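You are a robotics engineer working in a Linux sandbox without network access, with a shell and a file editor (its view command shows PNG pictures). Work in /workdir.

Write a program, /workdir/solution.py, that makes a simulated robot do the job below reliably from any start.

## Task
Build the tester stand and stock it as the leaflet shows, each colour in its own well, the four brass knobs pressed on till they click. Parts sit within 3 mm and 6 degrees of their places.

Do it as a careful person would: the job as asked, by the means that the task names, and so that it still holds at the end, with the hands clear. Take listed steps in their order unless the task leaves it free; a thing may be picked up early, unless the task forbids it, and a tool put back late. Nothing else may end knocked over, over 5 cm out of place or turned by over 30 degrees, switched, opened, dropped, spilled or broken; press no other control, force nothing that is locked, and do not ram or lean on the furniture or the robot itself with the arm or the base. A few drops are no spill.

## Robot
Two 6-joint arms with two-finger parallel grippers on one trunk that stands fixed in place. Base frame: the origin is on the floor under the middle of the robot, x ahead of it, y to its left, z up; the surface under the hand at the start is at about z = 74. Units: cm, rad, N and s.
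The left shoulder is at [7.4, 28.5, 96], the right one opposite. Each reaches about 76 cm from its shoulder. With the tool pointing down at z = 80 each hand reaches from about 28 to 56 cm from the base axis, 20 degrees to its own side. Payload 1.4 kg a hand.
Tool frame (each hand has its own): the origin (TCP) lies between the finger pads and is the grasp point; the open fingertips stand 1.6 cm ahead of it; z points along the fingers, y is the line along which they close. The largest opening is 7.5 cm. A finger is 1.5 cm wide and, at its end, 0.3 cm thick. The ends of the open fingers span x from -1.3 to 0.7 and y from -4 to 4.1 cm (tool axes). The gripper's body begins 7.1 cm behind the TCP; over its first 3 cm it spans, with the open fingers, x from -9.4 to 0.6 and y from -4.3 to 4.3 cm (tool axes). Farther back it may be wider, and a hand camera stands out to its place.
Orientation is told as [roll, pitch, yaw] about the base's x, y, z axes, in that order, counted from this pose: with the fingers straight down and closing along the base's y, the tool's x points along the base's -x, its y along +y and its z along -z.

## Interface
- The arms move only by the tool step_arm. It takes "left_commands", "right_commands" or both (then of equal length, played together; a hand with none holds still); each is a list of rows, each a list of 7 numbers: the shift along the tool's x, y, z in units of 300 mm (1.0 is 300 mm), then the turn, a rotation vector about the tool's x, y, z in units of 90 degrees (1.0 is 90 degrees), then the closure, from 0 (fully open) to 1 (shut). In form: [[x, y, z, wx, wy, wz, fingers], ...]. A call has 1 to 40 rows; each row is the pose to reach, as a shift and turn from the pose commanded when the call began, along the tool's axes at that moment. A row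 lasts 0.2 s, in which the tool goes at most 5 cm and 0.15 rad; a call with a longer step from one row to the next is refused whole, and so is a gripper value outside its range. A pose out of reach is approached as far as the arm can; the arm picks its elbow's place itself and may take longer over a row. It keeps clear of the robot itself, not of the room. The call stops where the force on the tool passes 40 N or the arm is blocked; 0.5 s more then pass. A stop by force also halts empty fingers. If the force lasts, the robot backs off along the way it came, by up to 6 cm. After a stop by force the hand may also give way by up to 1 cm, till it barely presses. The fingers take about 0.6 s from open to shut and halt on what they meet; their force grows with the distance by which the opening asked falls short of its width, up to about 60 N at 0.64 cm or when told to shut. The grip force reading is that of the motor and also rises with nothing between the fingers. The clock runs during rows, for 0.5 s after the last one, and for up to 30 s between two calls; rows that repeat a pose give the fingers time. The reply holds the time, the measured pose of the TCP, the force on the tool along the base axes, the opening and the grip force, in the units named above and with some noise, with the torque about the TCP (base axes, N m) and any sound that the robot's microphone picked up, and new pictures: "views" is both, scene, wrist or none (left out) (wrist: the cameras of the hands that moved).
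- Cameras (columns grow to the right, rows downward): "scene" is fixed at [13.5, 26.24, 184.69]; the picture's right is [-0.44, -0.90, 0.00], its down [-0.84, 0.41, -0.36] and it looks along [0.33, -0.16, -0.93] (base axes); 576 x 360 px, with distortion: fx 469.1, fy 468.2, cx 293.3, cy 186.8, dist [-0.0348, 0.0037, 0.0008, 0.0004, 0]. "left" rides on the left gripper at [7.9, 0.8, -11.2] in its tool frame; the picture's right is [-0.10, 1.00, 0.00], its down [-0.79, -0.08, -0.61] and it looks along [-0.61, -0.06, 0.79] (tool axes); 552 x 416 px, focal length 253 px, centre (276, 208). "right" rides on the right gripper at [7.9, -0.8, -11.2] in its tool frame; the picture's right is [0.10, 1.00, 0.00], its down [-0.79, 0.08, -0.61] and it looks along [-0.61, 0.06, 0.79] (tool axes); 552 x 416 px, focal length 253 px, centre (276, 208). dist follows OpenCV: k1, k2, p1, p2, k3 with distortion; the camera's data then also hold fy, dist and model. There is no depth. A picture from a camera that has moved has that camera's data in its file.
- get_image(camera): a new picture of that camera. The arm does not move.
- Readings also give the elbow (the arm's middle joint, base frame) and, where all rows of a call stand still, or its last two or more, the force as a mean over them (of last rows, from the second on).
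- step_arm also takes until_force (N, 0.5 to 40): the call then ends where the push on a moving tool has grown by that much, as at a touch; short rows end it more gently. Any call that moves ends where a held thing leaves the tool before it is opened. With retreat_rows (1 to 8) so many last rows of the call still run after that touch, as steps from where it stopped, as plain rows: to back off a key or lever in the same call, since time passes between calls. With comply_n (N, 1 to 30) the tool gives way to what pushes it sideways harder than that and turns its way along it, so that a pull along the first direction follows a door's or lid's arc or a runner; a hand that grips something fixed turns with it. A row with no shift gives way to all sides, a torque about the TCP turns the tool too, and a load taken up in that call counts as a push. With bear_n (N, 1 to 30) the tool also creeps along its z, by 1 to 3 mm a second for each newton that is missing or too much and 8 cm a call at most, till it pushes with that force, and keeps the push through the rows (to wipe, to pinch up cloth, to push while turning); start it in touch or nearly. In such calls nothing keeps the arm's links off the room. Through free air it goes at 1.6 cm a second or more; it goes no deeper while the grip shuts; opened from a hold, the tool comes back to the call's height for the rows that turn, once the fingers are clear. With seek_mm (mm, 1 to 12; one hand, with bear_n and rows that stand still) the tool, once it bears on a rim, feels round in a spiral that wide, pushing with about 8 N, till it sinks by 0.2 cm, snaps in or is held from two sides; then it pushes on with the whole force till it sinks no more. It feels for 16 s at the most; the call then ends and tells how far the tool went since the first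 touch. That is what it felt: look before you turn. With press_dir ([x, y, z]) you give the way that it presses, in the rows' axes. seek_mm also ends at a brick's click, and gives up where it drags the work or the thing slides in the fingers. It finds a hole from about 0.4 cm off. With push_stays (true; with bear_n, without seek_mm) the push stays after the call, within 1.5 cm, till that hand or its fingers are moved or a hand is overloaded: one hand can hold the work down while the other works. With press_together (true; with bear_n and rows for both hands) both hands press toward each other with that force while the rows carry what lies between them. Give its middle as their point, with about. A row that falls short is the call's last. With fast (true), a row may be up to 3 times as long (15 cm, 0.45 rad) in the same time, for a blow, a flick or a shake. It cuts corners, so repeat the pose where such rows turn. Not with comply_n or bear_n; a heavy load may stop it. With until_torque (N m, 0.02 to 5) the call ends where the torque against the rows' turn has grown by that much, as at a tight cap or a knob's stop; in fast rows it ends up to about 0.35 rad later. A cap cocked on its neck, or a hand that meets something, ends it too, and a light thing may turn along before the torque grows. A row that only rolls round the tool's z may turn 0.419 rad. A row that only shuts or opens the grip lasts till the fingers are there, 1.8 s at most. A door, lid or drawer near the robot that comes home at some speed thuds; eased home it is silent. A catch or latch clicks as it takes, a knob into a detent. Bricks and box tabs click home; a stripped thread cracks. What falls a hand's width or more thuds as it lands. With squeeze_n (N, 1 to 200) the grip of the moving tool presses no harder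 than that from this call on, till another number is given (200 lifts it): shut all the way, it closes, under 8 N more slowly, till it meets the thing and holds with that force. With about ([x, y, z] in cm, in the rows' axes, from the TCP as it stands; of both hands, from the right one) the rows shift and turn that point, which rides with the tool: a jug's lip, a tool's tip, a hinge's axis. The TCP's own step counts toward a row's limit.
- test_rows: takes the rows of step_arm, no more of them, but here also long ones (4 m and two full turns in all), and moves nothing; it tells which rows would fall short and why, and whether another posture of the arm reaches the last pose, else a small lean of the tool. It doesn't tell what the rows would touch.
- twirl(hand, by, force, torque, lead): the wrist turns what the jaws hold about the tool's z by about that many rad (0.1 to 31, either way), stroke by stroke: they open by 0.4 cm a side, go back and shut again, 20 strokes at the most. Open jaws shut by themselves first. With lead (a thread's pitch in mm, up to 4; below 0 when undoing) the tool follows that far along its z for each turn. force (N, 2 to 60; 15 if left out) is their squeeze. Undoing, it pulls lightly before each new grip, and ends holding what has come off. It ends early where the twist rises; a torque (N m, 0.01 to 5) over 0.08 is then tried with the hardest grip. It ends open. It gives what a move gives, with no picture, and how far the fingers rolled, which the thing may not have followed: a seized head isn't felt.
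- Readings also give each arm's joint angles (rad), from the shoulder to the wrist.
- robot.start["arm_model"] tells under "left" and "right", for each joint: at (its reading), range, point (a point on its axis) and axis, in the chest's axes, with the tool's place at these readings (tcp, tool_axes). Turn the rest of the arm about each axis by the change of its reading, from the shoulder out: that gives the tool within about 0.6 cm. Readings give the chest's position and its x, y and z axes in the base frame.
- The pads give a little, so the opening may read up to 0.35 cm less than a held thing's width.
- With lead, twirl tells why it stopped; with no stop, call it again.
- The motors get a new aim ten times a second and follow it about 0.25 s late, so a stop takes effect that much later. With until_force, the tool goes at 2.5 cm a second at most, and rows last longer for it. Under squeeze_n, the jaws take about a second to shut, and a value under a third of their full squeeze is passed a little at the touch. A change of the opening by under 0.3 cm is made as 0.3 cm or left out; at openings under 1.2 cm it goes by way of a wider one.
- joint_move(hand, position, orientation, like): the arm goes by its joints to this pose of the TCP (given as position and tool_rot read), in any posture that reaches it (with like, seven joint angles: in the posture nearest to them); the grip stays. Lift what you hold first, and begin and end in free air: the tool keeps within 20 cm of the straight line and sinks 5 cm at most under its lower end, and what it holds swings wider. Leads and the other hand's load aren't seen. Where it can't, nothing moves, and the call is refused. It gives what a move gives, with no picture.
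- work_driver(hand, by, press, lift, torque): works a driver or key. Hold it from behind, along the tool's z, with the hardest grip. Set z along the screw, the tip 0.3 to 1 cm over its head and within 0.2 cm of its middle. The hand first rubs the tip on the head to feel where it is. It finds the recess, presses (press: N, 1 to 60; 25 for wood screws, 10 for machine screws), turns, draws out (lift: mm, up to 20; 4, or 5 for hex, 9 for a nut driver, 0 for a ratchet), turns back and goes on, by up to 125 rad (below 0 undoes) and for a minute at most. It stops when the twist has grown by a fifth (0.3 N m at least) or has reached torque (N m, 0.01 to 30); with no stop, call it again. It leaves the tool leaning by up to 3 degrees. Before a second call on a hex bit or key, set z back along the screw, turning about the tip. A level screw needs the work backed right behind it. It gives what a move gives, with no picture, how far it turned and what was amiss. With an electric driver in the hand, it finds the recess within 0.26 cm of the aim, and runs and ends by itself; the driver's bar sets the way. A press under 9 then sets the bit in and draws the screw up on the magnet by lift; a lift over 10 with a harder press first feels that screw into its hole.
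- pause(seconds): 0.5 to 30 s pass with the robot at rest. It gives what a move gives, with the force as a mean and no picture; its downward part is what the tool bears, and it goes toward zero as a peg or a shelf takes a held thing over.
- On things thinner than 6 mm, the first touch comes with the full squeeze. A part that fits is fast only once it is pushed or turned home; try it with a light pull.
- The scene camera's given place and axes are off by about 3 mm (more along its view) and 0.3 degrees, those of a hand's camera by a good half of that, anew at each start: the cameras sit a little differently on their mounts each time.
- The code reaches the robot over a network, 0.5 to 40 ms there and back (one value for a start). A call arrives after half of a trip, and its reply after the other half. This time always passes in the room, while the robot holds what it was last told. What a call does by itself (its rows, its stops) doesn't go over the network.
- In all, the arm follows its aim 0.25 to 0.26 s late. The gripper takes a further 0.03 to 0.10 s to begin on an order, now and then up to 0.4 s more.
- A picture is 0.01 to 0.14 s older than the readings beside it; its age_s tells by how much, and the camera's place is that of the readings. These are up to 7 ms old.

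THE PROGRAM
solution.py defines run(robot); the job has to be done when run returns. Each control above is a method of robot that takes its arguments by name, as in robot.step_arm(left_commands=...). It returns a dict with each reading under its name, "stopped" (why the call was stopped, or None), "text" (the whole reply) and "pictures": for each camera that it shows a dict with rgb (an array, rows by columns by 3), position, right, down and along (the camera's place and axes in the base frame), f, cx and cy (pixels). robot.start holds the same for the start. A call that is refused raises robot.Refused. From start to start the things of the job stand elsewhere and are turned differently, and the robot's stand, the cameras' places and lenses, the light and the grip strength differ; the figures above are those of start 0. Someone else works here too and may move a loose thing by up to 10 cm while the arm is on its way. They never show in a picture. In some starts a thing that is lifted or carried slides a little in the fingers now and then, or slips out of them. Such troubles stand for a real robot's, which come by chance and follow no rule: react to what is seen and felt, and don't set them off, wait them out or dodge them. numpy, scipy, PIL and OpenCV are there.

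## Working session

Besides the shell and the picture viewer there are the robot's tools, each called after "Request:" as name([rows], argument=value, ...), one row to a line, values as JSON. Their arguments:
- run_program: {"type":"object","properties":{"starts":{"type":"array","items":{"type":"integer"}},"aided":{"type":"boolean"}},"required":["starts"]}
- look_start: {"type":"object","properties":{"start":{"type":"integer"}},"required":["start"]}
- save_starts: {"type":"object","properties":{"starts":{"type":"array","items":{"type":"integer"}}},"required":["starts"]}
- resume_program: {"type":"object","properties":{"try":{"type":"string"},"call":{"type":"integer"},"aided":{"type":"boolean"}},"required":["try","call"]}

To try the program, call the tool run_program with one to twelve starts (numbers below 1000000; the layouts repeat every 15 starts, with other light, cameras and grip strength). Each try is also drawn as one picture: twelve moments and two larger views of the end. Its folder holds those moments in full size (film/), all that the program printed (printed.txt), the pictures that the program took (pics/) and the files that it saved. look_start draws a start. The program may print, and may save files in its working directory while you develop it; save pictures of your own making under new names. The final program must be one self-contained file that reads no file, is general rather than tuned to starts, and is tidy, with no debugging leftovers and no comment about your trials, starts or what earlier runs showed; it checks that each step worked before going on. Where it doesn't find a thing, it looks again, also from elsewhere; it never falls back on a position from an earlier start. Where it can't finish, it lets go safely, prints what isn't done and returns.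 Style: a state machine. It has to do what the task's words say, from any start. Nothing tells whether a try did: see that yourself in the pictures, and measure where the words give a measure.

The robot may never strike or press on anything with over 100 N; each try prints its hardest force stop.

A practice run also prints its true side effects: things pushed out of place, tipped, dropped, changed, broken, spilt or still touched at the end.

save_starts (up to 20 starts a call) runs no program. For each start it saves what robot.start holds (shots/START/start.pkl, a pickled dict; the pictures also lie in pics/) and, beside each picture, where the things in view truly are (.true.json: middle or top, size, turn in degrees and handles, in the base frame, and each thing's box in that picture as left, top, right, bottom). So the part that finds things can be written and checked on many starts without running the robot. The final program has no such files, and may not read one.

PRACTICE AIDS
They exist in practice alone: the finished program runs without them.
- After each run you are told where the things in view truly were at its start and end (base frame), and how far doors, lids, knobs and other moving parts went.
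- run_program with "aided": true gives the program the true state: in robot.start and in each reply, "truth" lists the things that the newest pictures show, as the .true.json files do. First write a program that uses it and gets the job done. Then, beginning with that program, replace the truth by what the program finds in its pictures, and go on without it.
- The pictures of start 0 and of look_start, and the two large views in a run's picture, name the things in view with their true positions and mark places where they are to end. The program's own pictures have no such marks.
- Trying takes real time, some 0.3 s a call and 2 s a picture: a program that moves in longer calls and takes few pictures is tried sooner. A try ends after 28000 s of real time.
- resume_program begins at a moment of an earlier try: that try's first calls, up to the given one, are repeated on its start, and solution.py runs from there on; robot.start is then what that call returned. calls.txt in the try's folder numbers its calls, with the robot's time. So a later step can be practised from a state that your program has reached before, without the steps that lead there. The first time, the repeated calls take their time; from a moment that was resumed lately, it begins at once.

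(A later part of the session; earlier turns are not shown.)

```bash
cd /workdir; cat src/50_plan.py src/55_scene.py
```

```text
# ---------------------------------------------------------------- room for the hand

PINCH = np.array([0.0, 0.0, 0.7])
LINK_RADIUS, STAND_OFF = 4.2, 4.5


def finger_spheres():
    """Along the three ridges of a finger whose inner face is y = 0: rows of centre and radius."""
    z = np.array([1.35, 1.0, 0.6, 0.2, -0.3, -0.9, -1.6, -2.3, -3.0, -3.8, -4.6, -5.4, -6.2])
    radius = np.interp(-z, (-1.35, 1.6, 6.2), (0.15, 0.25, 0.4))
    thick = np.interp(-z, (-1.35, 1.6, 5.2), (0.3, 0.7, 2.4))
    far = np.interp(-z, (-1.5, 1.6, 3.8, 6.2), (-0.7, -3.1, -5.0, -9.2))
    ridges = [(0.65 - radius, thick - radius), (far + radius, radius), ((0.65 + far) / 2, 0.75 * thick - radius)]
    return np.vstack([np.c_[x, y, z, radius] for x, y in ridges])


FINGER_SPHERES = finger_spheres()
BODY_SPHERES = np.vstack([np.c_[lattice(np.linspace(-8.5, -0.3, 4), np.linspace(-3.5, 3.5, 4), -8.1), np.ones(16)],
                          [(-4.4, 0, -12, 4.4), (-4.4, 0, -16.6, 4.2), (8.9, 0, -12.3, 2.6), (5.2, 0, -13, 1.5), (2, 0, -13, 1.5)]])


def hand_spheres(width):
    finger = FINGER_SPHERES + (0, width / 2, 0, 0)
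    return np.vstack([finger, finger * (1, -1, 1, 1), BODY_SPHERES])


def link_spheres(side, q):
    """Centres along the forearm and the wrist's link."""
    points = linkage(side, q)[1]
    share = np.array([0.0, 0.25, 0.5, 0.75, 1.0])[:, None]
    return points[..., 2:3, :] * (1 - share) + points[..., 3:4, :] * share


def clearance(centres, radii, things, cap=3.0):
    """For each row of spheres, the least gap to the things, up to cap."""
    gaps = np.full(centres.shape[:2], float(cap))
    low, high = (centres - radii[:, None]).min((0, 1)) - cap, (centres + radii[:, None]).max((0, 1)) + cap
    for thing in things:
        shape, pose = thing.shape, thing.pose
        middle, size = apply(pose, shape.middle), norm(shape.high - shape.low) / 2
        if (middle + size < low).any() or (middle - size > high).any():
            continue
        own = apply(inv(pose), centres)
        near = np.maximum(shape.low - own, own - shape.high).max(-1) - radii < gaps
        if near.any():
            gaps[near] = np.minimum(gaps[near], shape.distance(own[near]) - np.broadcast_to(radii, near.shape)[near])
    return gaps.min(1)


def sweep(arm, start, end):
    """Roughly how far the hand goes between two sets of joints."""
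    ends = apply(arm.pose_at(np.array([start, end])), [(0, 0, 0), (9, 0, -12), (-9, 0, -7)])
    return max(norm(ends[1] - ends[0], axis=1).max(), 22 * np.abs(end - start).max())


def route(arm, goal, things):
    """Stops on a way to the goal that soon gains room from the things at both ends and keeps it in between."""
    def samples(start, end):
        return np.linspace(start, end, int(sweep(arm, start, end) / 1.5) + 2)

    def side_steps(q):
        pose = arm.pose_at(q)
        back = (SHOULDER[arm.side] - pose[:3, 3]) * (1, 1, 0)
        moves = [up * UP + away * back / norm(back) for up in (0, 3, 7, 12, 18) for away in (0, 4, 9, 16)]
        stops = arm.joints_for(frame(p=np.array(moves)) @ pose)
        return [q] + [stop for stop in stops[1:] if joint_room(stop) > 0]

    def shortfall(path):
        tips = arm.pose_at(path)[:, :3, 3]
        wanted = np.minimum(first + 0.25 * norm(tips - tips[0], axis=1), last + 0.25 * norm(tips - tips[-1], axis=1))
        return (np.minimum(wanted, 2.8) - arm.clearance(path, things, other_at=arm.other.q)).max()

    first, last = arm.clearance(np.array([arm.q, goal]), things, other_at=arm.other.q) - 0.1
    leaving, arriving = side_steps(arm.q), side_steps(goal)
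    ways = [(sweep(arm, arm.q, a) + sweep(arm, a, b) + sweep(arm, b, goal) + 3 * bool(i) + 3 * bool(k), i, k)
            for i, a in enumerate(leaving) for k, b in enumerate(arriving)]
    best, least = None, np.inf
    for _, i, k in sorted(ways)[:150]:
        stops = [arm.q] + leaving[i:i + bool(i)] + arriving[k:k + bool(k)] + [goal]
        short = shortfall(np.vstack([samples(a, b) for a, b in zip(stops, stops[1:])]))
        if short < least - 0.1:
            best, least = stops, short
        if least < 0.1:
            break
    if least > 1.5:
        raise NoWay(f"no clear way for the {arm.side} arm")
    return best


def viewpoint(arm, points, yaw, slope, distance, things, other_at=()):
    """Joints from which the camera sees the points, as nearly as may be from the given bearing, slope and distance.

    They keep clear of the other arm, also at the joints that it is yet to take.
    """
    middle = points.mean(0)
    turn, tilt, scale = grid(np.arange(-60, 61, 12), (-20, -10, 0, 10, 20), (0.85, 1, 1.2, 1.45))
    poses = tool_pose(np.zeros(3), yaw + rad(turn), rad(66 - slope - tilt))
    in_tool = apply(arm.camera.place, np.outer(scale * distance, (0, -0.24, 0.97)))
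    poses[:, :3, 3] = middle - (poses[:, :3, :3] @ in_tool[:, :, None])[..., 0]
    q = arm.joints_for(poses)
    costs = (turn / 25) ** 2 + (tilt / 15) ** 2 + (np.log(scale) / 0.2) ** 2 + 0.5 * q[:, 4] ** 2
    usable = np.flatnonzero(joint_room(q) > 0.1)
    others = [arm.other.q, *other_at]
    theirs, sizes = arm.other.spheres(others[-1], arm.other.width, False)
    best, least = None, np.inf
    for i in usable[np.argsort(costs[usable])]:
        if costs[i] > least:
            break
        if min(arm.gap_to_other(q[i:i + 1], joints)[0] for joints in others) < 2.0 or arm.clearance(q[i:i + 1], things, cap=4)[0] < 3.5:
            continue
        eye = (poses[i] @ arm.camera.place)[:3, 3]
        rays = np.linspace(points, eye, 16)[1:]
        hidden = (norm(rays[:, :, None] - theirs[sizes > 0.9], axis=-1) < sizes[sizes > 0.9] + 0.5).any((0, 2))
        for thing in things:
            hidden |= thing.shape.hides(apply(inv(thing.pose), points), apply(inv(thing.pose), eye))
        if costs[i] + 8 * hidden.mean() < least:
            best, least = q[i], costs[i] + 8 * hidden.mean()
    return best


def way_out(T):
    """The direction in which an open hand leaves a grasp: between straight up and back along the fingers."""
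    way = UP - T[..., :3, 2]
    return way / norm(way, axis=-1, keepdims=True)


def backed(T, distance):
    return frame(p=distance * way_out(T)) @ T


class Grip:
    """The ways to hold one kind of thing: pinch points and tool angles in the thing's axes."""

    def __init__(self, size, opening, squeeze, weight, points, yaws, pitches, balance=None, round_thing=False):
        self.size, self.opening, self.squeeze, self.weight, self.round = size, opening, squeeze, weight, round_thing
        self.spins = frame(rot_z(rad(np.arange(-180, 180, 7.5) if round_thing else np.zeros(1))))
        index, yaw, pitch = grid(range(len(points)), yaws, pitches)
        at = np.array(points, float)[index.astype(int)]
        self.poses = tool_pose(at, rad(yaw), rad(pitch)) @ frame(p=-PINCH)
        lever = 0 if balance is None else norm(at[:, :2] - balance, axis=1)
        self.costs = ((pitch - 15) / 40) ** 2 + (lever / 3.5) ** 2


def awkwardness(arm, poses, lift, width, things=None):
    """A cost for working at each tool pose: rising by lift from it and backing away with the fingers open."""
    stages = [shift(z=lift) @ poses, backed(poses, STAND_OFF)] + ([] if things is None else [shift(z=0.4) @ poses, backed(poses, 2.0)])
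    joints = [arm.joints_for(T) for T in stages]
    room = np.min([joint_room(q) for q in joints], 0)
    costs = 3 * np.maximum(1 - room / 0.3, 0) ** 2 + 0.5 * joints[0][..., 4] ** 2 + 0.1 * joints[0][..., 5] ** 2
    costs[room < 0.03] = np.inf
    usable = np.isfinite(costs)
    if things is not None and usable.any():
        gap = np.min([arm.clearance(q[usable], things, width, load=False, cap=1.2) for q in joints], 0)
        costs[usable] += np.where(gap > 0.05, 6 * np.maximum(1 - gap / 0.8, 0) ** 2, np.inf)
    return costs


class Grasp:
    """An arm's best way to hold a thing at several sites, each the thing's pose, how far it is lifted and what is around."""

    def __init__(self, arm, thing, sites):
        grip, total, spins = thing.grip, thing.grip.costs.copy(), []
        for pose, lift, things in sites:
            live = np.isfinite(total)
            costs = np.full((len(total), len(grip.spins)), np.inf)
            costs[live] = awkwardness(arm, (pose @ grip.spins)[None] @ grip.poses[live, None], lift, grip.opening, things)
            total += costs.min(1)
            spins.append(costs.argmin(1))
        best = total.argmin()
        self.arm, self.thing, self.cost = arm, thing, total[best]
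        self.holds = [grip.spins[spin[best]] @ grip.poses[best] for spin in spins]


def best_grasp(arms, thing, sites):
    return min((Grasp(arm, thing, sites) for arm in arms), key=lambda grasp: grasp.cost)


PANEL_GRIP = Grip(1.2, 2.6, 45, 0.6, [(x, 0, z) for x in (1.2, 2.2, 3.4) for z in (6.5, 7.6)] + [(x, 0, 3.2) for x in (-4, -2.5, -1)],
                  0, range(5, 75, 5), balance=(0.9, 0))
SHELF_PITCHES = list(range(-35, 50, 5))
PLAIN_GRIP = Grip(5.0, 6.8, 50, 1.2, lattice(0, (-2, 0, 2, 4), 1.3), (-90, 90), SHELF_PITCHES, balance=(0, 0))
SLOTTED_GRIP = Grip(5.6, 7.4, 50, 1.3, lattice(0, (-2, 0, 2, 4), 1.3), (-90, 90), SHELF_PITCHES, balance=(0, 0))
BOARD_GRIP = Grip(0.4, 2.6, 60, 0.5, lattice(0, (0, 2, 3.5, 5, 6.3), (10.5, 9)), -90, range(10, 90, 5), balance=(0, 0))
KNOB_GRIP = Grip(1.36, 3.0, 45, 0.1, [(0, 0, 1.3)], 0, range(10, 60, 5), round_thing=True)
HOLDER_GRIP = Grip(1.2, 2.6, 25, 0.1, [(0, 0, 2.6)], range(-60, 61, 10), range(10, 60, 5))
TESTER_GRIP = Grip(1.7, 3.8, 30, 0.5, [(0, 0, 7.3)], 0, range(10, 65, 5), round_thing=True)
JAR_GRIP = Grip(4.15, 6.2, 30, 0.7, [(0, 0, 3.4)], 0, range(10, 60, 5), round_thing=True)
BASE_GRIP = Grip(3.95, 5.4, 60, 0, [(FRONT_ROW_X, 13.05, BASE_TOP + 0.4)], 0, range(5, 55, 5))
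RACK_GRIP = Grip(4.1, 5.2, 60, 0, lattice((-4.0, -2.0), np.mean(POCKET_YS), RACK_TOP + 0.1), 0, range(10, 58, 3))


# ---------------------------------------------------------------- the things on the table

INKS = {"green": (0.25, 0.43, 0.25), "orange": (0.7, 0.42, 0.25), "blue": (0.19, 0.27, 0.52),
        "pink": (0.72, 0.46, 0.55), "purple": (0.29, 0.2, 0.4), "red": (0.52, 0.19, 0.19)}
SEATED = spreads((0.05, 0.05, 0.03), (0.3, 0.3, 0.4))


def sliding(distance, degrees):
    return spreads((distance, distance, 0), (0, 0, degrees))


class Seat:
    """A place on a carrier (None for the table), and how deep a thing goes into it."""

    def __init__(self, carrier, place, depth=0.0):
        self.carrier, self.place, self.depth = carrier, place, depth

    @property
    def pose(self):
        return self.place if self.carrier is None else self.carrier.pose @ self.place

    @property
    def guides(self):
        """The things that have to be seen to know where the seat is."""
        return [self.carrier] if self.carrier else []


class ShelfSeat(Seat):
    """A pair of pins, wherever the panels stand in their slots."""

    def __init__(self, base, panels, pin, hole_x):
        self.carrier, self.panels, self.pin, self.hole_x, self.depth = base, panels, pin, hole_x, PIN

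    @property
    def place(self):
        right, left = (apply(panel.place, (self.pin[0], 0, self.pin[1])) for panel in self.panels)
        across = left - right
        return frame(rot_z(np.arctan2(-across[0], across[1])), (left + right) / 2) @ shift(-self.hole_x)

    @property
    def guides(self):
        return self.panels


class Scene:
    def __init__(self, belief):
        self.belief, self.things = belief, []
        self.base = self.add("base", BASE, BASE_GRIP)
        self.rack = self.add("rack", RACK, RACK_GRIP)
        self.panels = [self.add("side panel", PANEL, PANEL_GRIP, Seat(self.rack, shift(0, y, 0.6), 1.4)) for y in POCKET_YS]
        self.board = self.add("name board", BOARD, BOARD_GRIP, Seat(self.rack, shift(-1.5, 4.2, 0.4), 1.6))
        self.upper = self.add("slotted shelf", SLOTTED_SHELF, SLOTTED_GRIP)
        self.lower = self.add("plain shelf", PLAIN_SHELF, PLAIN_GRIP)
        self.tray = self.add("tray", TRAY)
        self.knobs = [self.add("knob", KNOB, KNOB_GRIP, Seat(self.tray, shift(-2.2, y, TRAY_TOP))) for y in TRAY_YS]
        self.holders = [self.add("blotter holder", HOLDER, HOLDER_GRIP, Seat(self.tray, shift(2.2, y, 0.6), PEG)) for y in TRAY_YS]
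        self.easel = self.add("easel", EASEL)
        self.leaflet = self.add("leaflet", LEAFLET).put(self.easel, shift(z=0.55) @ frame(rot_y(rad(30))), spreads(0, 0))
        self.testers = {colour: self.add(f"{colour} tester", tester_bottle(colour), TESTER_GRIP) for colour in INKS}
        self.jar = self.add("jar", JAR, JAR_GRIP)

    def add(self, name, shape, grip=None, seat=None):
        thing = Thing(self.belief, name, shape, grip)
        self.things.append(thing)
        if seat:
            thing.put(seat.carrier, seat.place, SEATED).seat = seat
        return thing

    def group(self, first, without=()):
        """A thing and all that rests on it."""
        return [first] + [t for part in self.things if part.carrier is first and part not in without for t in self.group(part, without)]

    def known(self, without=()):
        return [t for t in self.things if t.known and t not in without]

    def on_table(self):
        return [t for t in self.things if t.carrier is None]

    def missing(self):
        return [t for t in self.on_table() if not t.known]

    def room_around(self, thing, poses):
        """The gap between the thing, were it at each of the poses, and all that doesn't rest on it."""
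        low, high = thing.shape.low, thing.shape.high
        points = apply(poses, lattice(*(np.linspace(a, b, int((b - a) / 2) + 3) for a, b in zip(low[:2], high[:2])), 0.7))
        return clearance(points, np.zeros(points.shape[1]), self.known(without=self.group(thing)))

    def find(self, picture, thing):
        """Searches the picture for a thing standing anywhere on the table; True if it is there."""
        before = thing.carrier, thing.place
        small = thing.shape.high[1] < 3
        step, yaws = (0.5, 0) if small else (1.0, rad(np.arange(-48, 49, 6)))
        places = flat(*grid(np.arange(21, 68 if small else 80, step), np.arange(-62, 58, step), yaws))
        thing.put(None, flat(0, 0), spreads(0, 0))
        best, best_merit = None, 0
        for place in likely_places(picture, self.group(thing), places):
            thing.place = place
            if self.room_around(thing, place[None])[0] < -0.65:
                continue
            fit = Fit(picture, self.group(thing), self.known(), sliding(0.6 * step, 3)).run()
            tint = fit.tint() or 0
            merit = (fit.share + tint - thing.shape.crisp - 0.45) * fit.count
            if fit.count > 0.2 * len(fit.edges) + 30 and fit.share > thing.shape.crisp and tint > 0.35 and merit > best_merit:
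                best, best_merit = (place, fit), merit
        if best is None:
            thing.put(*before, sliding(0.5, 2))
            return False
        thing.place = best[0]
        best[1].accept(sliding(4, 15))
        thing.seat, thing.home = None, thing.pose
        return True

    def slacks(self, thing):
        """How far the thing may have gone unnoticed: as a rule, and after a mishap."""
        if thing.carrier is None:
            return sliding(0.02, 0.08), sliding(0.6, 3)
        if isinstance(thing.carrier, Thing):
            return spreads(0.005, 0.02), spreads(0.25, 2.5)
        to_own = adjoint(inv(thing.place) @ frame(p=PINCH))
        return [to_own @ spreads((cm, 0.1 * cm, cm), (degrees / 8, degrees, degrees / 8)) @ to_own.T for cm, degrees in ((0.02, 0.2), (0.5, 8))]

    def observe(self, picture, group, needed):
        """Fits a group to the picture: True if it is there, False if it plainly isn't, None if that can't be told."""
        crisp = group[0].shape.crisp
        usual, mishap = (Fit(picture, group, self.known(), slack) for slack in self.slacks(group[0]))
        if usual.count < (14 if needed else 40):
            return None
        best = usual.run()
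        if usual.surprise > 4.5 or usual.share < crisp - (0.07 if needed else 0.2):
            mishap.run()
            if usual.surprise > 4.5 or mishap.share > max(usual.share + 0.15, crisp - 0.07):
                best = mishap
        if best.surprise < 4.5 and best.share > crisp - (0.18 if needed and best is usual else 0.07):
            best.accept()
            return True
        return False if best.share < crisp - 0.25 or (best.tint() or 1) < 0.15 else None

    def study(self, picture, needed=()):
        """Corrects the camera and all things in sight, the needed ones each by itself. Returns those that were seen."""
        roots = [t for t in self.on_table() if t.known]
        parts = [t for t in needed if t.carrier is not None]
        seen = []
        for thing in roots + parts:
            verdict = self.observe(picture, self.group(thing, parts), thing in needed)
            if verdict or verdict is False and thing.carrier is None and self.find(picture, thing):
                seen.append(thing)
        return seen

    def read_plan(self, picture):
        """The testers in the order of the leaflet's plan, or None unless its colours are plain to see."""
        fit = Fit(picture, [self.leaflet], self.known(), spreads(0.1, 0.3)).run()
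        dots = np.array([*PLAN_DOTS, BLANK_PAPER])
        pixels = picture.pixels(apply(fit.relative, dots[:, None] + lattice(0, (-0.08, 0, 0.08), (-0.08, 0, 0.08))))
        if not picture.shows(pixels).all() or not fit.unhidden(dots, fit.solids).all():
            return None
        colours = picture.colour[picture.index(pixels)].mean(1)
        misses = norm(chroma(colours[:-1] / colours[-1])[:, None] - chroma(np.array(list(INKS.values()))), axis=2)
        rows, order = linear_sum_assignment(misses ** 2)
        return [self.testers[list(INKS)[i]] for i in order] if misses[rows, order].max() < 0.13 else None
```

```bash
cd /workdir; cat src/57_steps.py src/60_arm.py
```

```text
# ---------------------------------------------------------------- the steps, and making them possible

LIFT, EASY_ENOUGH, SHOVE_COST = 1.0, 3.0, 2.0
MAY_STAY_CM, MAY_STAY_TURN = 4.2, rad(26)


class Step:
    """Putting one thing into its seat; with a stopover, it may change hands there."""

    def __init__(self, thing, seat, stopover=None, clicks=False):
        self.thing, self.seat, self.stopover, self.clicks, self.mishaps = thing, seat, stopover, clicks, 0

    @property
    def sites(self):
        depth = self.thing.seat.depth if self.thing.seat else 0.0
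        return [(self.thing.pose, depth + LIFT), (self.seat.pose, self.seat.depth + LIFT)]

    def error(self):
        """How far the thing is from its seat, in cm and degrees; a round thing may face any way."""
        off = inv(self.seat.pose) @ self.thing.pose
        return norm(off[:3, 3]), np.degrees(tilt_of(off) if self.thing.grip.round else norm(rotvec(off[:3, :3])))


def leaflet_steps(scene, testers):
    base, (right, left) = scene.base, scene.panels
    left_slot, right_slot = (Seat(base, shift(SLOT_X, y, BASE_TOP - PANEL_DEPTH), PANEL_DEPTH) for y in SIDE_YS)
    pins = [Seat(panel, shift(x, 0, z + SHELF_TOP), PIN - SHELF_TOP) for x, z in PINS[::-1] for panel in (left, right)]
    wells = [Seat(shelf, shift(x, y, SHELF_TOP - WELL_DEPTH), WELL_DEPTH)
             for shelf, x in ((scene.upper, UPPER_WELL_X), (scene.lower, 0)) for y in WELL_YS]
    holes = [Seat(base, shift(FRONT_ROW_X, y, BASE_TOP - PEG), PEG) for y in HOLDER_YS]
    return [Step(right, right_slot, stopover=left_slot), Step(left, left_slot),
            Step(scene.lower, ShelfSeat(base, scene.panels, PINS[0], 0)),
            Step(scene.upper, ShelfSeat(base, scene.panels, PINS[1], UPPER_HOLE_X)),
            *(Step(knob, pin, clicks=True) for knob, pin in zip(scene.knobs, pins)),
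            Step(scene.board, Seat(scene.upper, shift(BOARD_SLOT_X, 0, SHELF_TOP - BOARD_DEPTH), BOARD_DEPTH)),
            *map(Step, testers, wells), *map(Step, scene.holders, holes),
            Step(scene.jar, Seat(base, shift(FRONT_ROW_X, JAR_Y, BASE_TOP - JAR_DEPTH), JAR_DEPTH))]


def grasp_for(arms, scene, step):
    return best_grasp(arms, step.thing, [(*site, scene.known(without=[step.thing])) for site in step.sites])


def astray(thing, poses):
    """Whether the thing would be too far from where it was found to be left there."""
    off = inv(thing.home) @ poses
    return (norm(off[..., :2, 3], axis=-1) > MAY_STAY_CM) | (np.abs(yaw_of(off)) > MAY_STAY_TURN)


def slide(start, end, shares):
    """Poses on the table between two others."""
    shares = np.asarray(shares)[..., None]
    turn = wrap(yaw_of(end) - yaw_of(start))
    return frame(rot_z(yaw_of(start) + shares[..., 0] * turn), start[..., :3, 3] * (1 - shares) + end[..., :3, 3] * shares)


class Shove:
    """Sliding something over the table to a new pose."""

    def __init__(self, arms, scene, thing, pose):
        self.thing, self.pose = thing, pose
        sites = [(thing.pose, 0.4, scene.known(without=[thing])), (pose, 0.4, scene.known(without=scene.group(thing)))]
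        self.grasp = best_grasp(arms, thing, sites)


def shove_choices(arms, scene, thing):
    """Poses to which a thing on the table might be slid, the present one first, and the cost of each."""
    if thing.grip is None or thing.grip.round:
        return thing.pose[None], np.zeros(1)
    dx, dy, turn = grid((0, 2, -2, -3.8, -6.5, -10), (0, -1.5, 1.5, -3.5, 3.5, 6.5), (0, -6, 6, -14, 14, -24, 24, -38, 38))
    poses = flat(thing.pose[0, 3] + dx, thing.pose[1, 3] + dy, yaw_of(thing.pose) + rad(turn))
    room = np.minimum(*(scene.room_around(thing, slide(thing.pose, poses, np.full(len(poses), share))) for share in (0.5, 1)))
    costs = SHOVE_COST + np.hypot(dx, dy) / 8 + np.abs(turn) / (20 if thing is scene.base else 50)
    if thing in (scene.base, scene.rack):
        costs += (4 if thing is scene.base else 1.5) * SHOVE_COST * astray(thing, poses)
    holds, others = thing.grip.poses, scene.known(without=[thing])
    costs += np.min([awkwardness(arm, thing.pose @ holds, 0.4, thing.grip.opening, others)
                     + awkwardness(arm, poses[:, None] @ holds, 0.4, thing.grip.opening) for arm in arms], (0, 2))
    costs[0] = 0
    free = (room >= min(1.5, room[0])) & np.isfinite(costs)
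    return poses[free], costs[free]


def helpful_shove(arms, scene, step, present_cost):
    """A shove of the part, of what it stands in or of the base that makes the step worth the while; or None."""
    def cost_with(places):
        before = [root.place for root in roots]
        for root, place in zip(roots, places):
            root.place = place
        cost = grasp_for(arms, scene, step).cost
        for root, place in zip(roots, before):
            root.place = place
        return cost

    grip, ends = step.thing.grip, (step.thing.root, step.seat.carrier.root)
    roots = list(dict.fromkeys(ends))
    choices = [shove_choices(arms, scene, root) for root in roots]
    holds = grip.spins[::4, None] @ grip.poses
    tables = [[price[:, None] + sum(awkwardness(arm, (poses @ inv(root.pose) @ pose)[:, None, None] @ holds, lift, grip.opening).min(1)
                                    for end, (pose, lift) in zip(ends, step.sites) if end is root)
               for root, (poses, price) in zip(roots, choices)] for arm in arms]
    for _ in range(60):
        totals = np.array([grip.costs + sum(table.min(0) for table in own) for own in tables])
        arm, hold = np.unravel_index(totals.argmin(), totals.shape)
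        picks = [table[:, hold].argmin() for table in tables[arm]]
        if not totals[arm, hold] < present_cost:
            break
        if not any(picks):
            tables[arm][0][0, hold] = np.inf
            continue
        which = np.flatnonzero(picks)[0]
        shove = Shove(arms, scene, roots[which], choices[which][0][picks[which]])
        if shove.grasp.cost < 6 and cost_with([poses[pick] for (poses, _), pick in zip(choices, picks)]) < min(present_cost - SHOVE_COST, 8):
            return shove
        for own in tables:
            own[which][picks[which]] = np.inf
    return None


# ---------------------------------------------------------------- moving the arms

HAND_MIDDLE = (-3.0, 0.0, -10.0)
HAND_CORNERS = [(8.9, 0, -12.3), (0, 2, -1), (0, -2, -1)]
TRUNK = Shape(boxes=[(-20, -70, 0, 15.5, 70, 86)], rods=[(x, y, 6.0, 80, 100) for x, y, _ in SHOULDER.values()])


class Trouble(Exception):
    """Something did not go as it should."""


class NoWay(Trouble):
    """A move was given up before it began."""


class Arm(Limb):
    """A soft arm: a joint only moves while its command leads it by enough to overcome its friction."""

    STIFFNESS = np.array([80.0, 80.0, 80.0, 10.0, 10.0, 10.0])
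    FRICTION = np.array([4.3, 1.7, 12, 8.6, 10.5, 10.6]) / 1000
    FRICTION_PER_CM = np.array([0, 0.48, 0, 0.8, 0.6, 0]) / 1000
    SMALLEST_STEP = np.array([2.5, 4, 4, 3, 3, 3]) / 1000
    RUN_UP = np.array([7, 8, 8, 14, 14, 12]) / 1000

    def __init__(self, body, side):
        super().__init__(body.belief, side)
        self.body, self.drift = body, np.zeros(6)
        self.command = self.load = self.white = None
        self.closure, self.synced = 0.0, False

    @property
    def other(self):
        return self.body.right if self.side == "left" else self.body.left

    def spheres(self, q, width, load):
        """Centres (a row for each set of joints) and radii of spheres that cover arm, hand and load."""
        own = hand_spheres(width)
        if load and self.load:
            points = apply(self.load.place, self.load.shape.edges[::4, :3])
            own = np.vstack([own, np.c_[points, np.full(len(points), 0.1)]])
        centres = np.concatenate([apply(self.pose_at(q), own[:, :3]), apply(self.stand, link_spheres(self.side, q + self.offsets))], -2)
        return centres, np.r_[own[:, 3], np.full(5, LINK_RADIUS)]

    def clearance(self, q, things, width=None, load=True, cap=3.0, other_at=None):
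        """The least gap, at each set of joints, to the table, the things and the other arm at the joints given for it."""
        centres, radii = self.spheres(q, self.width if width is None else width, load)
        gaps = np.minimum(clearance(centres, radii, [t for t in things if t is not self.load], cap), (centres[..., 2] - radii).min(1) - TABLE)
        corners = apply(forward(self.side, q), HAND_CORNERS)
        gaps = np.minimum(gaps, TRUNK.distance(corners.reshape(-1, 3)).reshape(len(q), -1).min(1) - 2.6)
        return gaps if other_at is None else np.minimum(gaps, self.gap_to_other(q, other_at))

    def gap_to_other(self, q, other_at):
        """The room, at each set of joints, beyond what the robot keeps between its arms; it keeps more round the wrists and links."""
        (mine, radii), (theirs, sizes) = self.spheres(q, self.width, True), self.other.spheres(other_at, self.other.width, True)
        a, b = ((r > 0.9) | (np.arange(len(r)) % 5 == 0) for r in (radii, sizes))
        return (norm(mine[:, a, None] - theirs[b], axis=-1) - 1.5 * (radii[a, None] + sizes[b])).min((1, 2)) - 3.0

    def rows(self, commands):
        back = inv(forward(self.side, self.command))
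        scale = np.repeat([30, np.pi / 2], 3)
        return [[*map(float, untwist(back @ forward(self.side, q)) / scale), self.closure] for q in commands]

    def play(self, commands, **options):
        """Sends joint commands, a row for each and more where a step would be too long."""
        rows = [self.command]
        for q in commands:
            q = within_reach(q)
            step = untwist(inv(forward(self.side, rows[-1])) @ forward(self.side, q))
            parts = int(max(norm(step[:3]) / 4.3, norm(step[3:]) / 0.13)) + 1
            rows += list(np.linspace(rows[-1], q, parts + 1)[1:])
        for first in range(1, len(rows), 40):
            chunk = rows[first:first + 40]
            reply = self.body.call("step_arm", **{f"{self.side}_commands": self.rows(chunk)}, **options)
            self.command = chunk[-1]
            if reply["stopped"] or "out of reach" in reply["text"]:
                self.command, self.synced = self.q, False
                raise Trouble(f"the {self.side} arm {reply['stopped'] or 'fell short'}")
        return reply

    def sync(self):
        """Sets the command anew, in free air, so that it is known exactly."""
        command = within_reach(self.command_for(self.q), 0.03)
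        T = forward(self.side, command)
        angles = Rotation.from_matrix(T[:3, :3] @ TOOL_DOWN).as_euler("xyz")
        try:
            self.body.call("joint_move", hand=self.side, position=T[:3, 3].tolist(), orientation=angles.tolist())
            self.command, self.synced = command, True
        except self.body.robot.Refused:
            pass

    def lead_against(self, q, force, point, torque=(0, 0, 0)):
        """The lead with which the joints exert a force at a point, and a torque in N cm."""
        return np.r_[force, torque] @ self.jacobian(q, point) / 100 / self.STIFFNESS

    def command_for(self, q, heading=0):
        """The command that brings the joints to q when they come with the signs of heading; for zero, that keeps them there."""
        pose = self.pose_at(q)
        levers = np.abs(self.jacobian(q, apply(pose, HAND_MIDDLE))[2])
        command = q + self.drift + np.sign(heading) * (self.FRICTION + self.FRICTION_PER_CM * levers)
        if self.load:
            command += self.lead_against(q, self.load.grip.weight * UP, apply(pose @ self.load.place, self.load.shape.middle))
        return command

    def lever(self, point):
        """How far a point on the tool sinks for a radian of the shoulder."""
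        return -self.jacobian(self.q, point)[2, 1]

    def follow(self, path, rest=2):
        """Takes the joints through a path; those with next to nothing to do stay where they are."""
        path = np.vstack([self.q, path])
        idle = np.abs(path - self.q).max(0) < self.SMALLEST_STEP
        path[:, idle] = self.q[idle]
        commands = [self.command_for(q, q - before) for before, q in zip(path, path[1:])]
        self.via = [q for q in path[1:-1] if norm(q - path[-1]) > 0.05]
        return self.play(commands + commands[-1:] * rest)

    def approach(self, goal):
        """Backs off the joints that have to move and brings them in from their usual side; learns from what they miss."""
        moving = (goal != self.q).astype(float)
        run_up, goal = self.RUN_UP * moving, goal + (self.lag + self.PLAY) * moving
        self.via = [np.where(moving, goal - 2 * run_up, self.q)]
        self.play([self.command_for(goal - run_up, -moving)] * 2
                  + [self.command_for(goal - share * run_up, moving) for share in (1, 0.5, 0, 0, 0)])
        self.drift += 0.4 * moving * np.clip(goal - self.q, -self.RUN_UP * 2, self.RUN_UP * 2)

    def straight(self, pose, pace=0.6, rest=2):
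        """Moves the tool along a straight line, by pace cm a row."""
        start = self.pose
        step = untwist(inv(start) @ pose)
        count = int(max(norm(step[:3]), 25 * norm(step[3:])) / pace) + 1
        path = self.joints_for(np.array([start @ twist(step * share) for share in np.arange(1, count + 1) / count]))
        if joint_room(path).min() < -0.1:
            raise Trouble(f"the {self.side} arm can't reach")
        return self.follow(path, rest)

    def travel(self, goal, things):
        if not self.synced:
            self.sync()
        stops = route(self, goal, things)
        path = []
        for start, end in zip(stops, stops[1:]):
            count = int(sweep(self, start, end) / 2.6 + 2.5)
            shares = np.arange(1, count + 1) / count
            path += list(start + np.outer(shares - 0.6 * np.sin(2 * np.pi * shares) / (2 * np.pi), end - start))
        self.follow(path, rest=3)

    def nearest(self, rider, goal, leeway, free):
        """The joints that bring a frame riding on the tool nearest to the goal when only the free ones move, and the miss in leeways."""
        q = self.q.copy()
        for _ in range(3):
            T = self.pose_at(q) @ rider
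            miss = untwist(inv(T) @ goal) / leeway
            J = block_diag(T[:3, :3].T, T[:3, :3].T) @ self.jacobian(q, T[:3, 3]) / leeway[:, None]
            q[free] += np.linalg.pinv(J[:, free]) @ miss
        return q, norm(miss)

    def miss(self, rider, goal, leeway, hover):
        """How far the rider is off the goal; from a hover, how far it would be once the shoulder alone had lowered it."""
        height = (self.pose @ rider - goal)[2, 3]
        if hover and not 0.35 * hover < height < 1.8 * hover:
            return np.inf
        return self.nearest(rider, goal, leeway, [1] if hover else [])[1]

    def aim(self, rider, goal, leeway, hover=0.0):
        """Works at the miss until it is small, with no more joints than need be, since each comes to rest a little at random."""
        for attempt in range(10):
            if self.miss(rider, goal, leeway, hover) < 1 + 0.06 * attempt:
                break
            for free in ([0, 4, 5], [3], [0, 3, 4, 5], [1, 2, 3], [0, 1, 2, 3, 4, 5]):
                q, miss = self.nearest(rider, goal, leeway, sorted({*free, 1}) if hover else free)
                if miss < 0.7:
                    break
            if hover:
                q[1] -= hover / self.lever(goal[:3, 3])
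                if 1 not in free and abs(q[1] - self.q[1]) * self.lever(goal[:3, 3]) < 0.4 * hover:
                    q[1] = self.q[1]
            self.approach(q)

    def bear(self, goal, force, point, rows=2):
        """Heads for the goal, and presses down with a force at a point on the tool once there."""
        heading = np.where(np.abs(goal - self.q) < self.SMALLEST_STEP, 0, goal - self.q)
        command = self.command_for(goal, heading) + self.lead_against(goal, -force * UP, point)
        self.play([(self.command + command) / 2] + [command] * (rows - 1))

    def wiggle(self, goal, force, point, sideways, arm_length):
        """Presses down while a sideways force goes round and a twist goes to and fro."""
        command = self.command_for(goal, np.eye(6)[1]) + self.lead_against(goal, -force * UP, point)
        leads = [self.lead_against(goal, sideways * np.array([np.cos(a), np.sin(a), 0]), point, sideways * arm_length * np.sin(0.75 * a) * UP)
                 for a in np.arange(12) * np.pi / 3]
        self.play([command + lead for lead in leads] + [command] * 2)

    def sink(self, landing, depth):
        """Lowers the load to the landing and on into its seat, wiggling it where it stalls. Returns how deep it went."""
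        def gone():
            return ((top - self.pose) @ self.load.place)[2, 3]

        top, stalls = self.pose_at(landing), 0
        point = (top @ self.load.place)[:3, 3]
        self.follow([(self.q + landing) / 2, landing + np.eye(6)[1] * 0.2 / self.lever(point)], rest=0)
        while gone() < depth + 0.3 and stalls < (4 if gone() < depth - min(0.3, 0.4 * depth) else 1):
            before, goal = gone(), self.joints_for(shift(z=-gone() - 0.45) @ top)
            if stalls:
                self.wiggle(goal, 2.5, point, 1.2 + 0.8 * stalls, 3 + 0.6 * self.load.shape.high[:2].max())
            else:
                self.bear(goal, 2.0, point)
            stalls = 0 if gone() - before > (0.15 if stalls else 0.06) else stalls + 1
        return gone()

    def drag(self, poses):
        """Takes the tool through poses against friction, adding to each joint's lead what it falls short."""
        extra, most = np.zeros(6), np.array([7, 7, 5, 3, 3, 1.5]) / self.STIFFNESS
        for goal in self.joints_for(poses):
            command = self.command_for(goal, goal - self.q) + extra
            self.play([(self.command + command) / 2, command, command])
            extra = np.clip(extra + 0.6 * (goal - self.q), -most, most)

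    def rest(self, rows=1, **options):
        """Takes the strain off the joints."""
        return self.play([self.command_for(self.q)] * rows, **options)

    def set_opening(self, width):
        """The opening that the fingers are to take with the next rows."""
        self.closure = max(0.0, 1 - width / 7.5)

    def shut(self, squeeze):
        self.closure = 1.0
        self.rest(6, squeeze_n=squeeze)


class Body:
    """Both arms and the line to the robot."""

    def __init__(self, robot, belief):
        self.robot, self.belief, self.clicks = robot, belief, 0
        self.left, self.right = self.arms = Arm(self, "left"), Arm(self, "right")
        self.read(robot.start)
        for arm in self.arms:
            arm.command = arm.q

    def read(self, reply):
        for arm in self.arms:
            arm.read(reply)
        self.clicks += "click" in reply["text"]
        return reply

    def call(self, control, **arguments):
        return self.read(getattr(self.robot, control)(**arguments))

    def picture(self, data, arm):
        picture = Picture(data, arm, arm.white)
        picture.block_fingers(arm.other, 5)
        centres, radii = arm.other.spheres(arm.other.q, arm.other.width, False)
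        picture.block_spheres(centres[radii > 0.9], radii[radii > 0.9] + 0.6)
        arm.white = picture.white
        return picture

    def pictures(self, *arms):
        reply = self.call("step_arm", views="wrist", **{f"{arm.side}_commands": arm.rows([arm.command]) for arm in arms})
        return [self.picture(reply["pictures"][arm.side], arm) for arm in arms]
```

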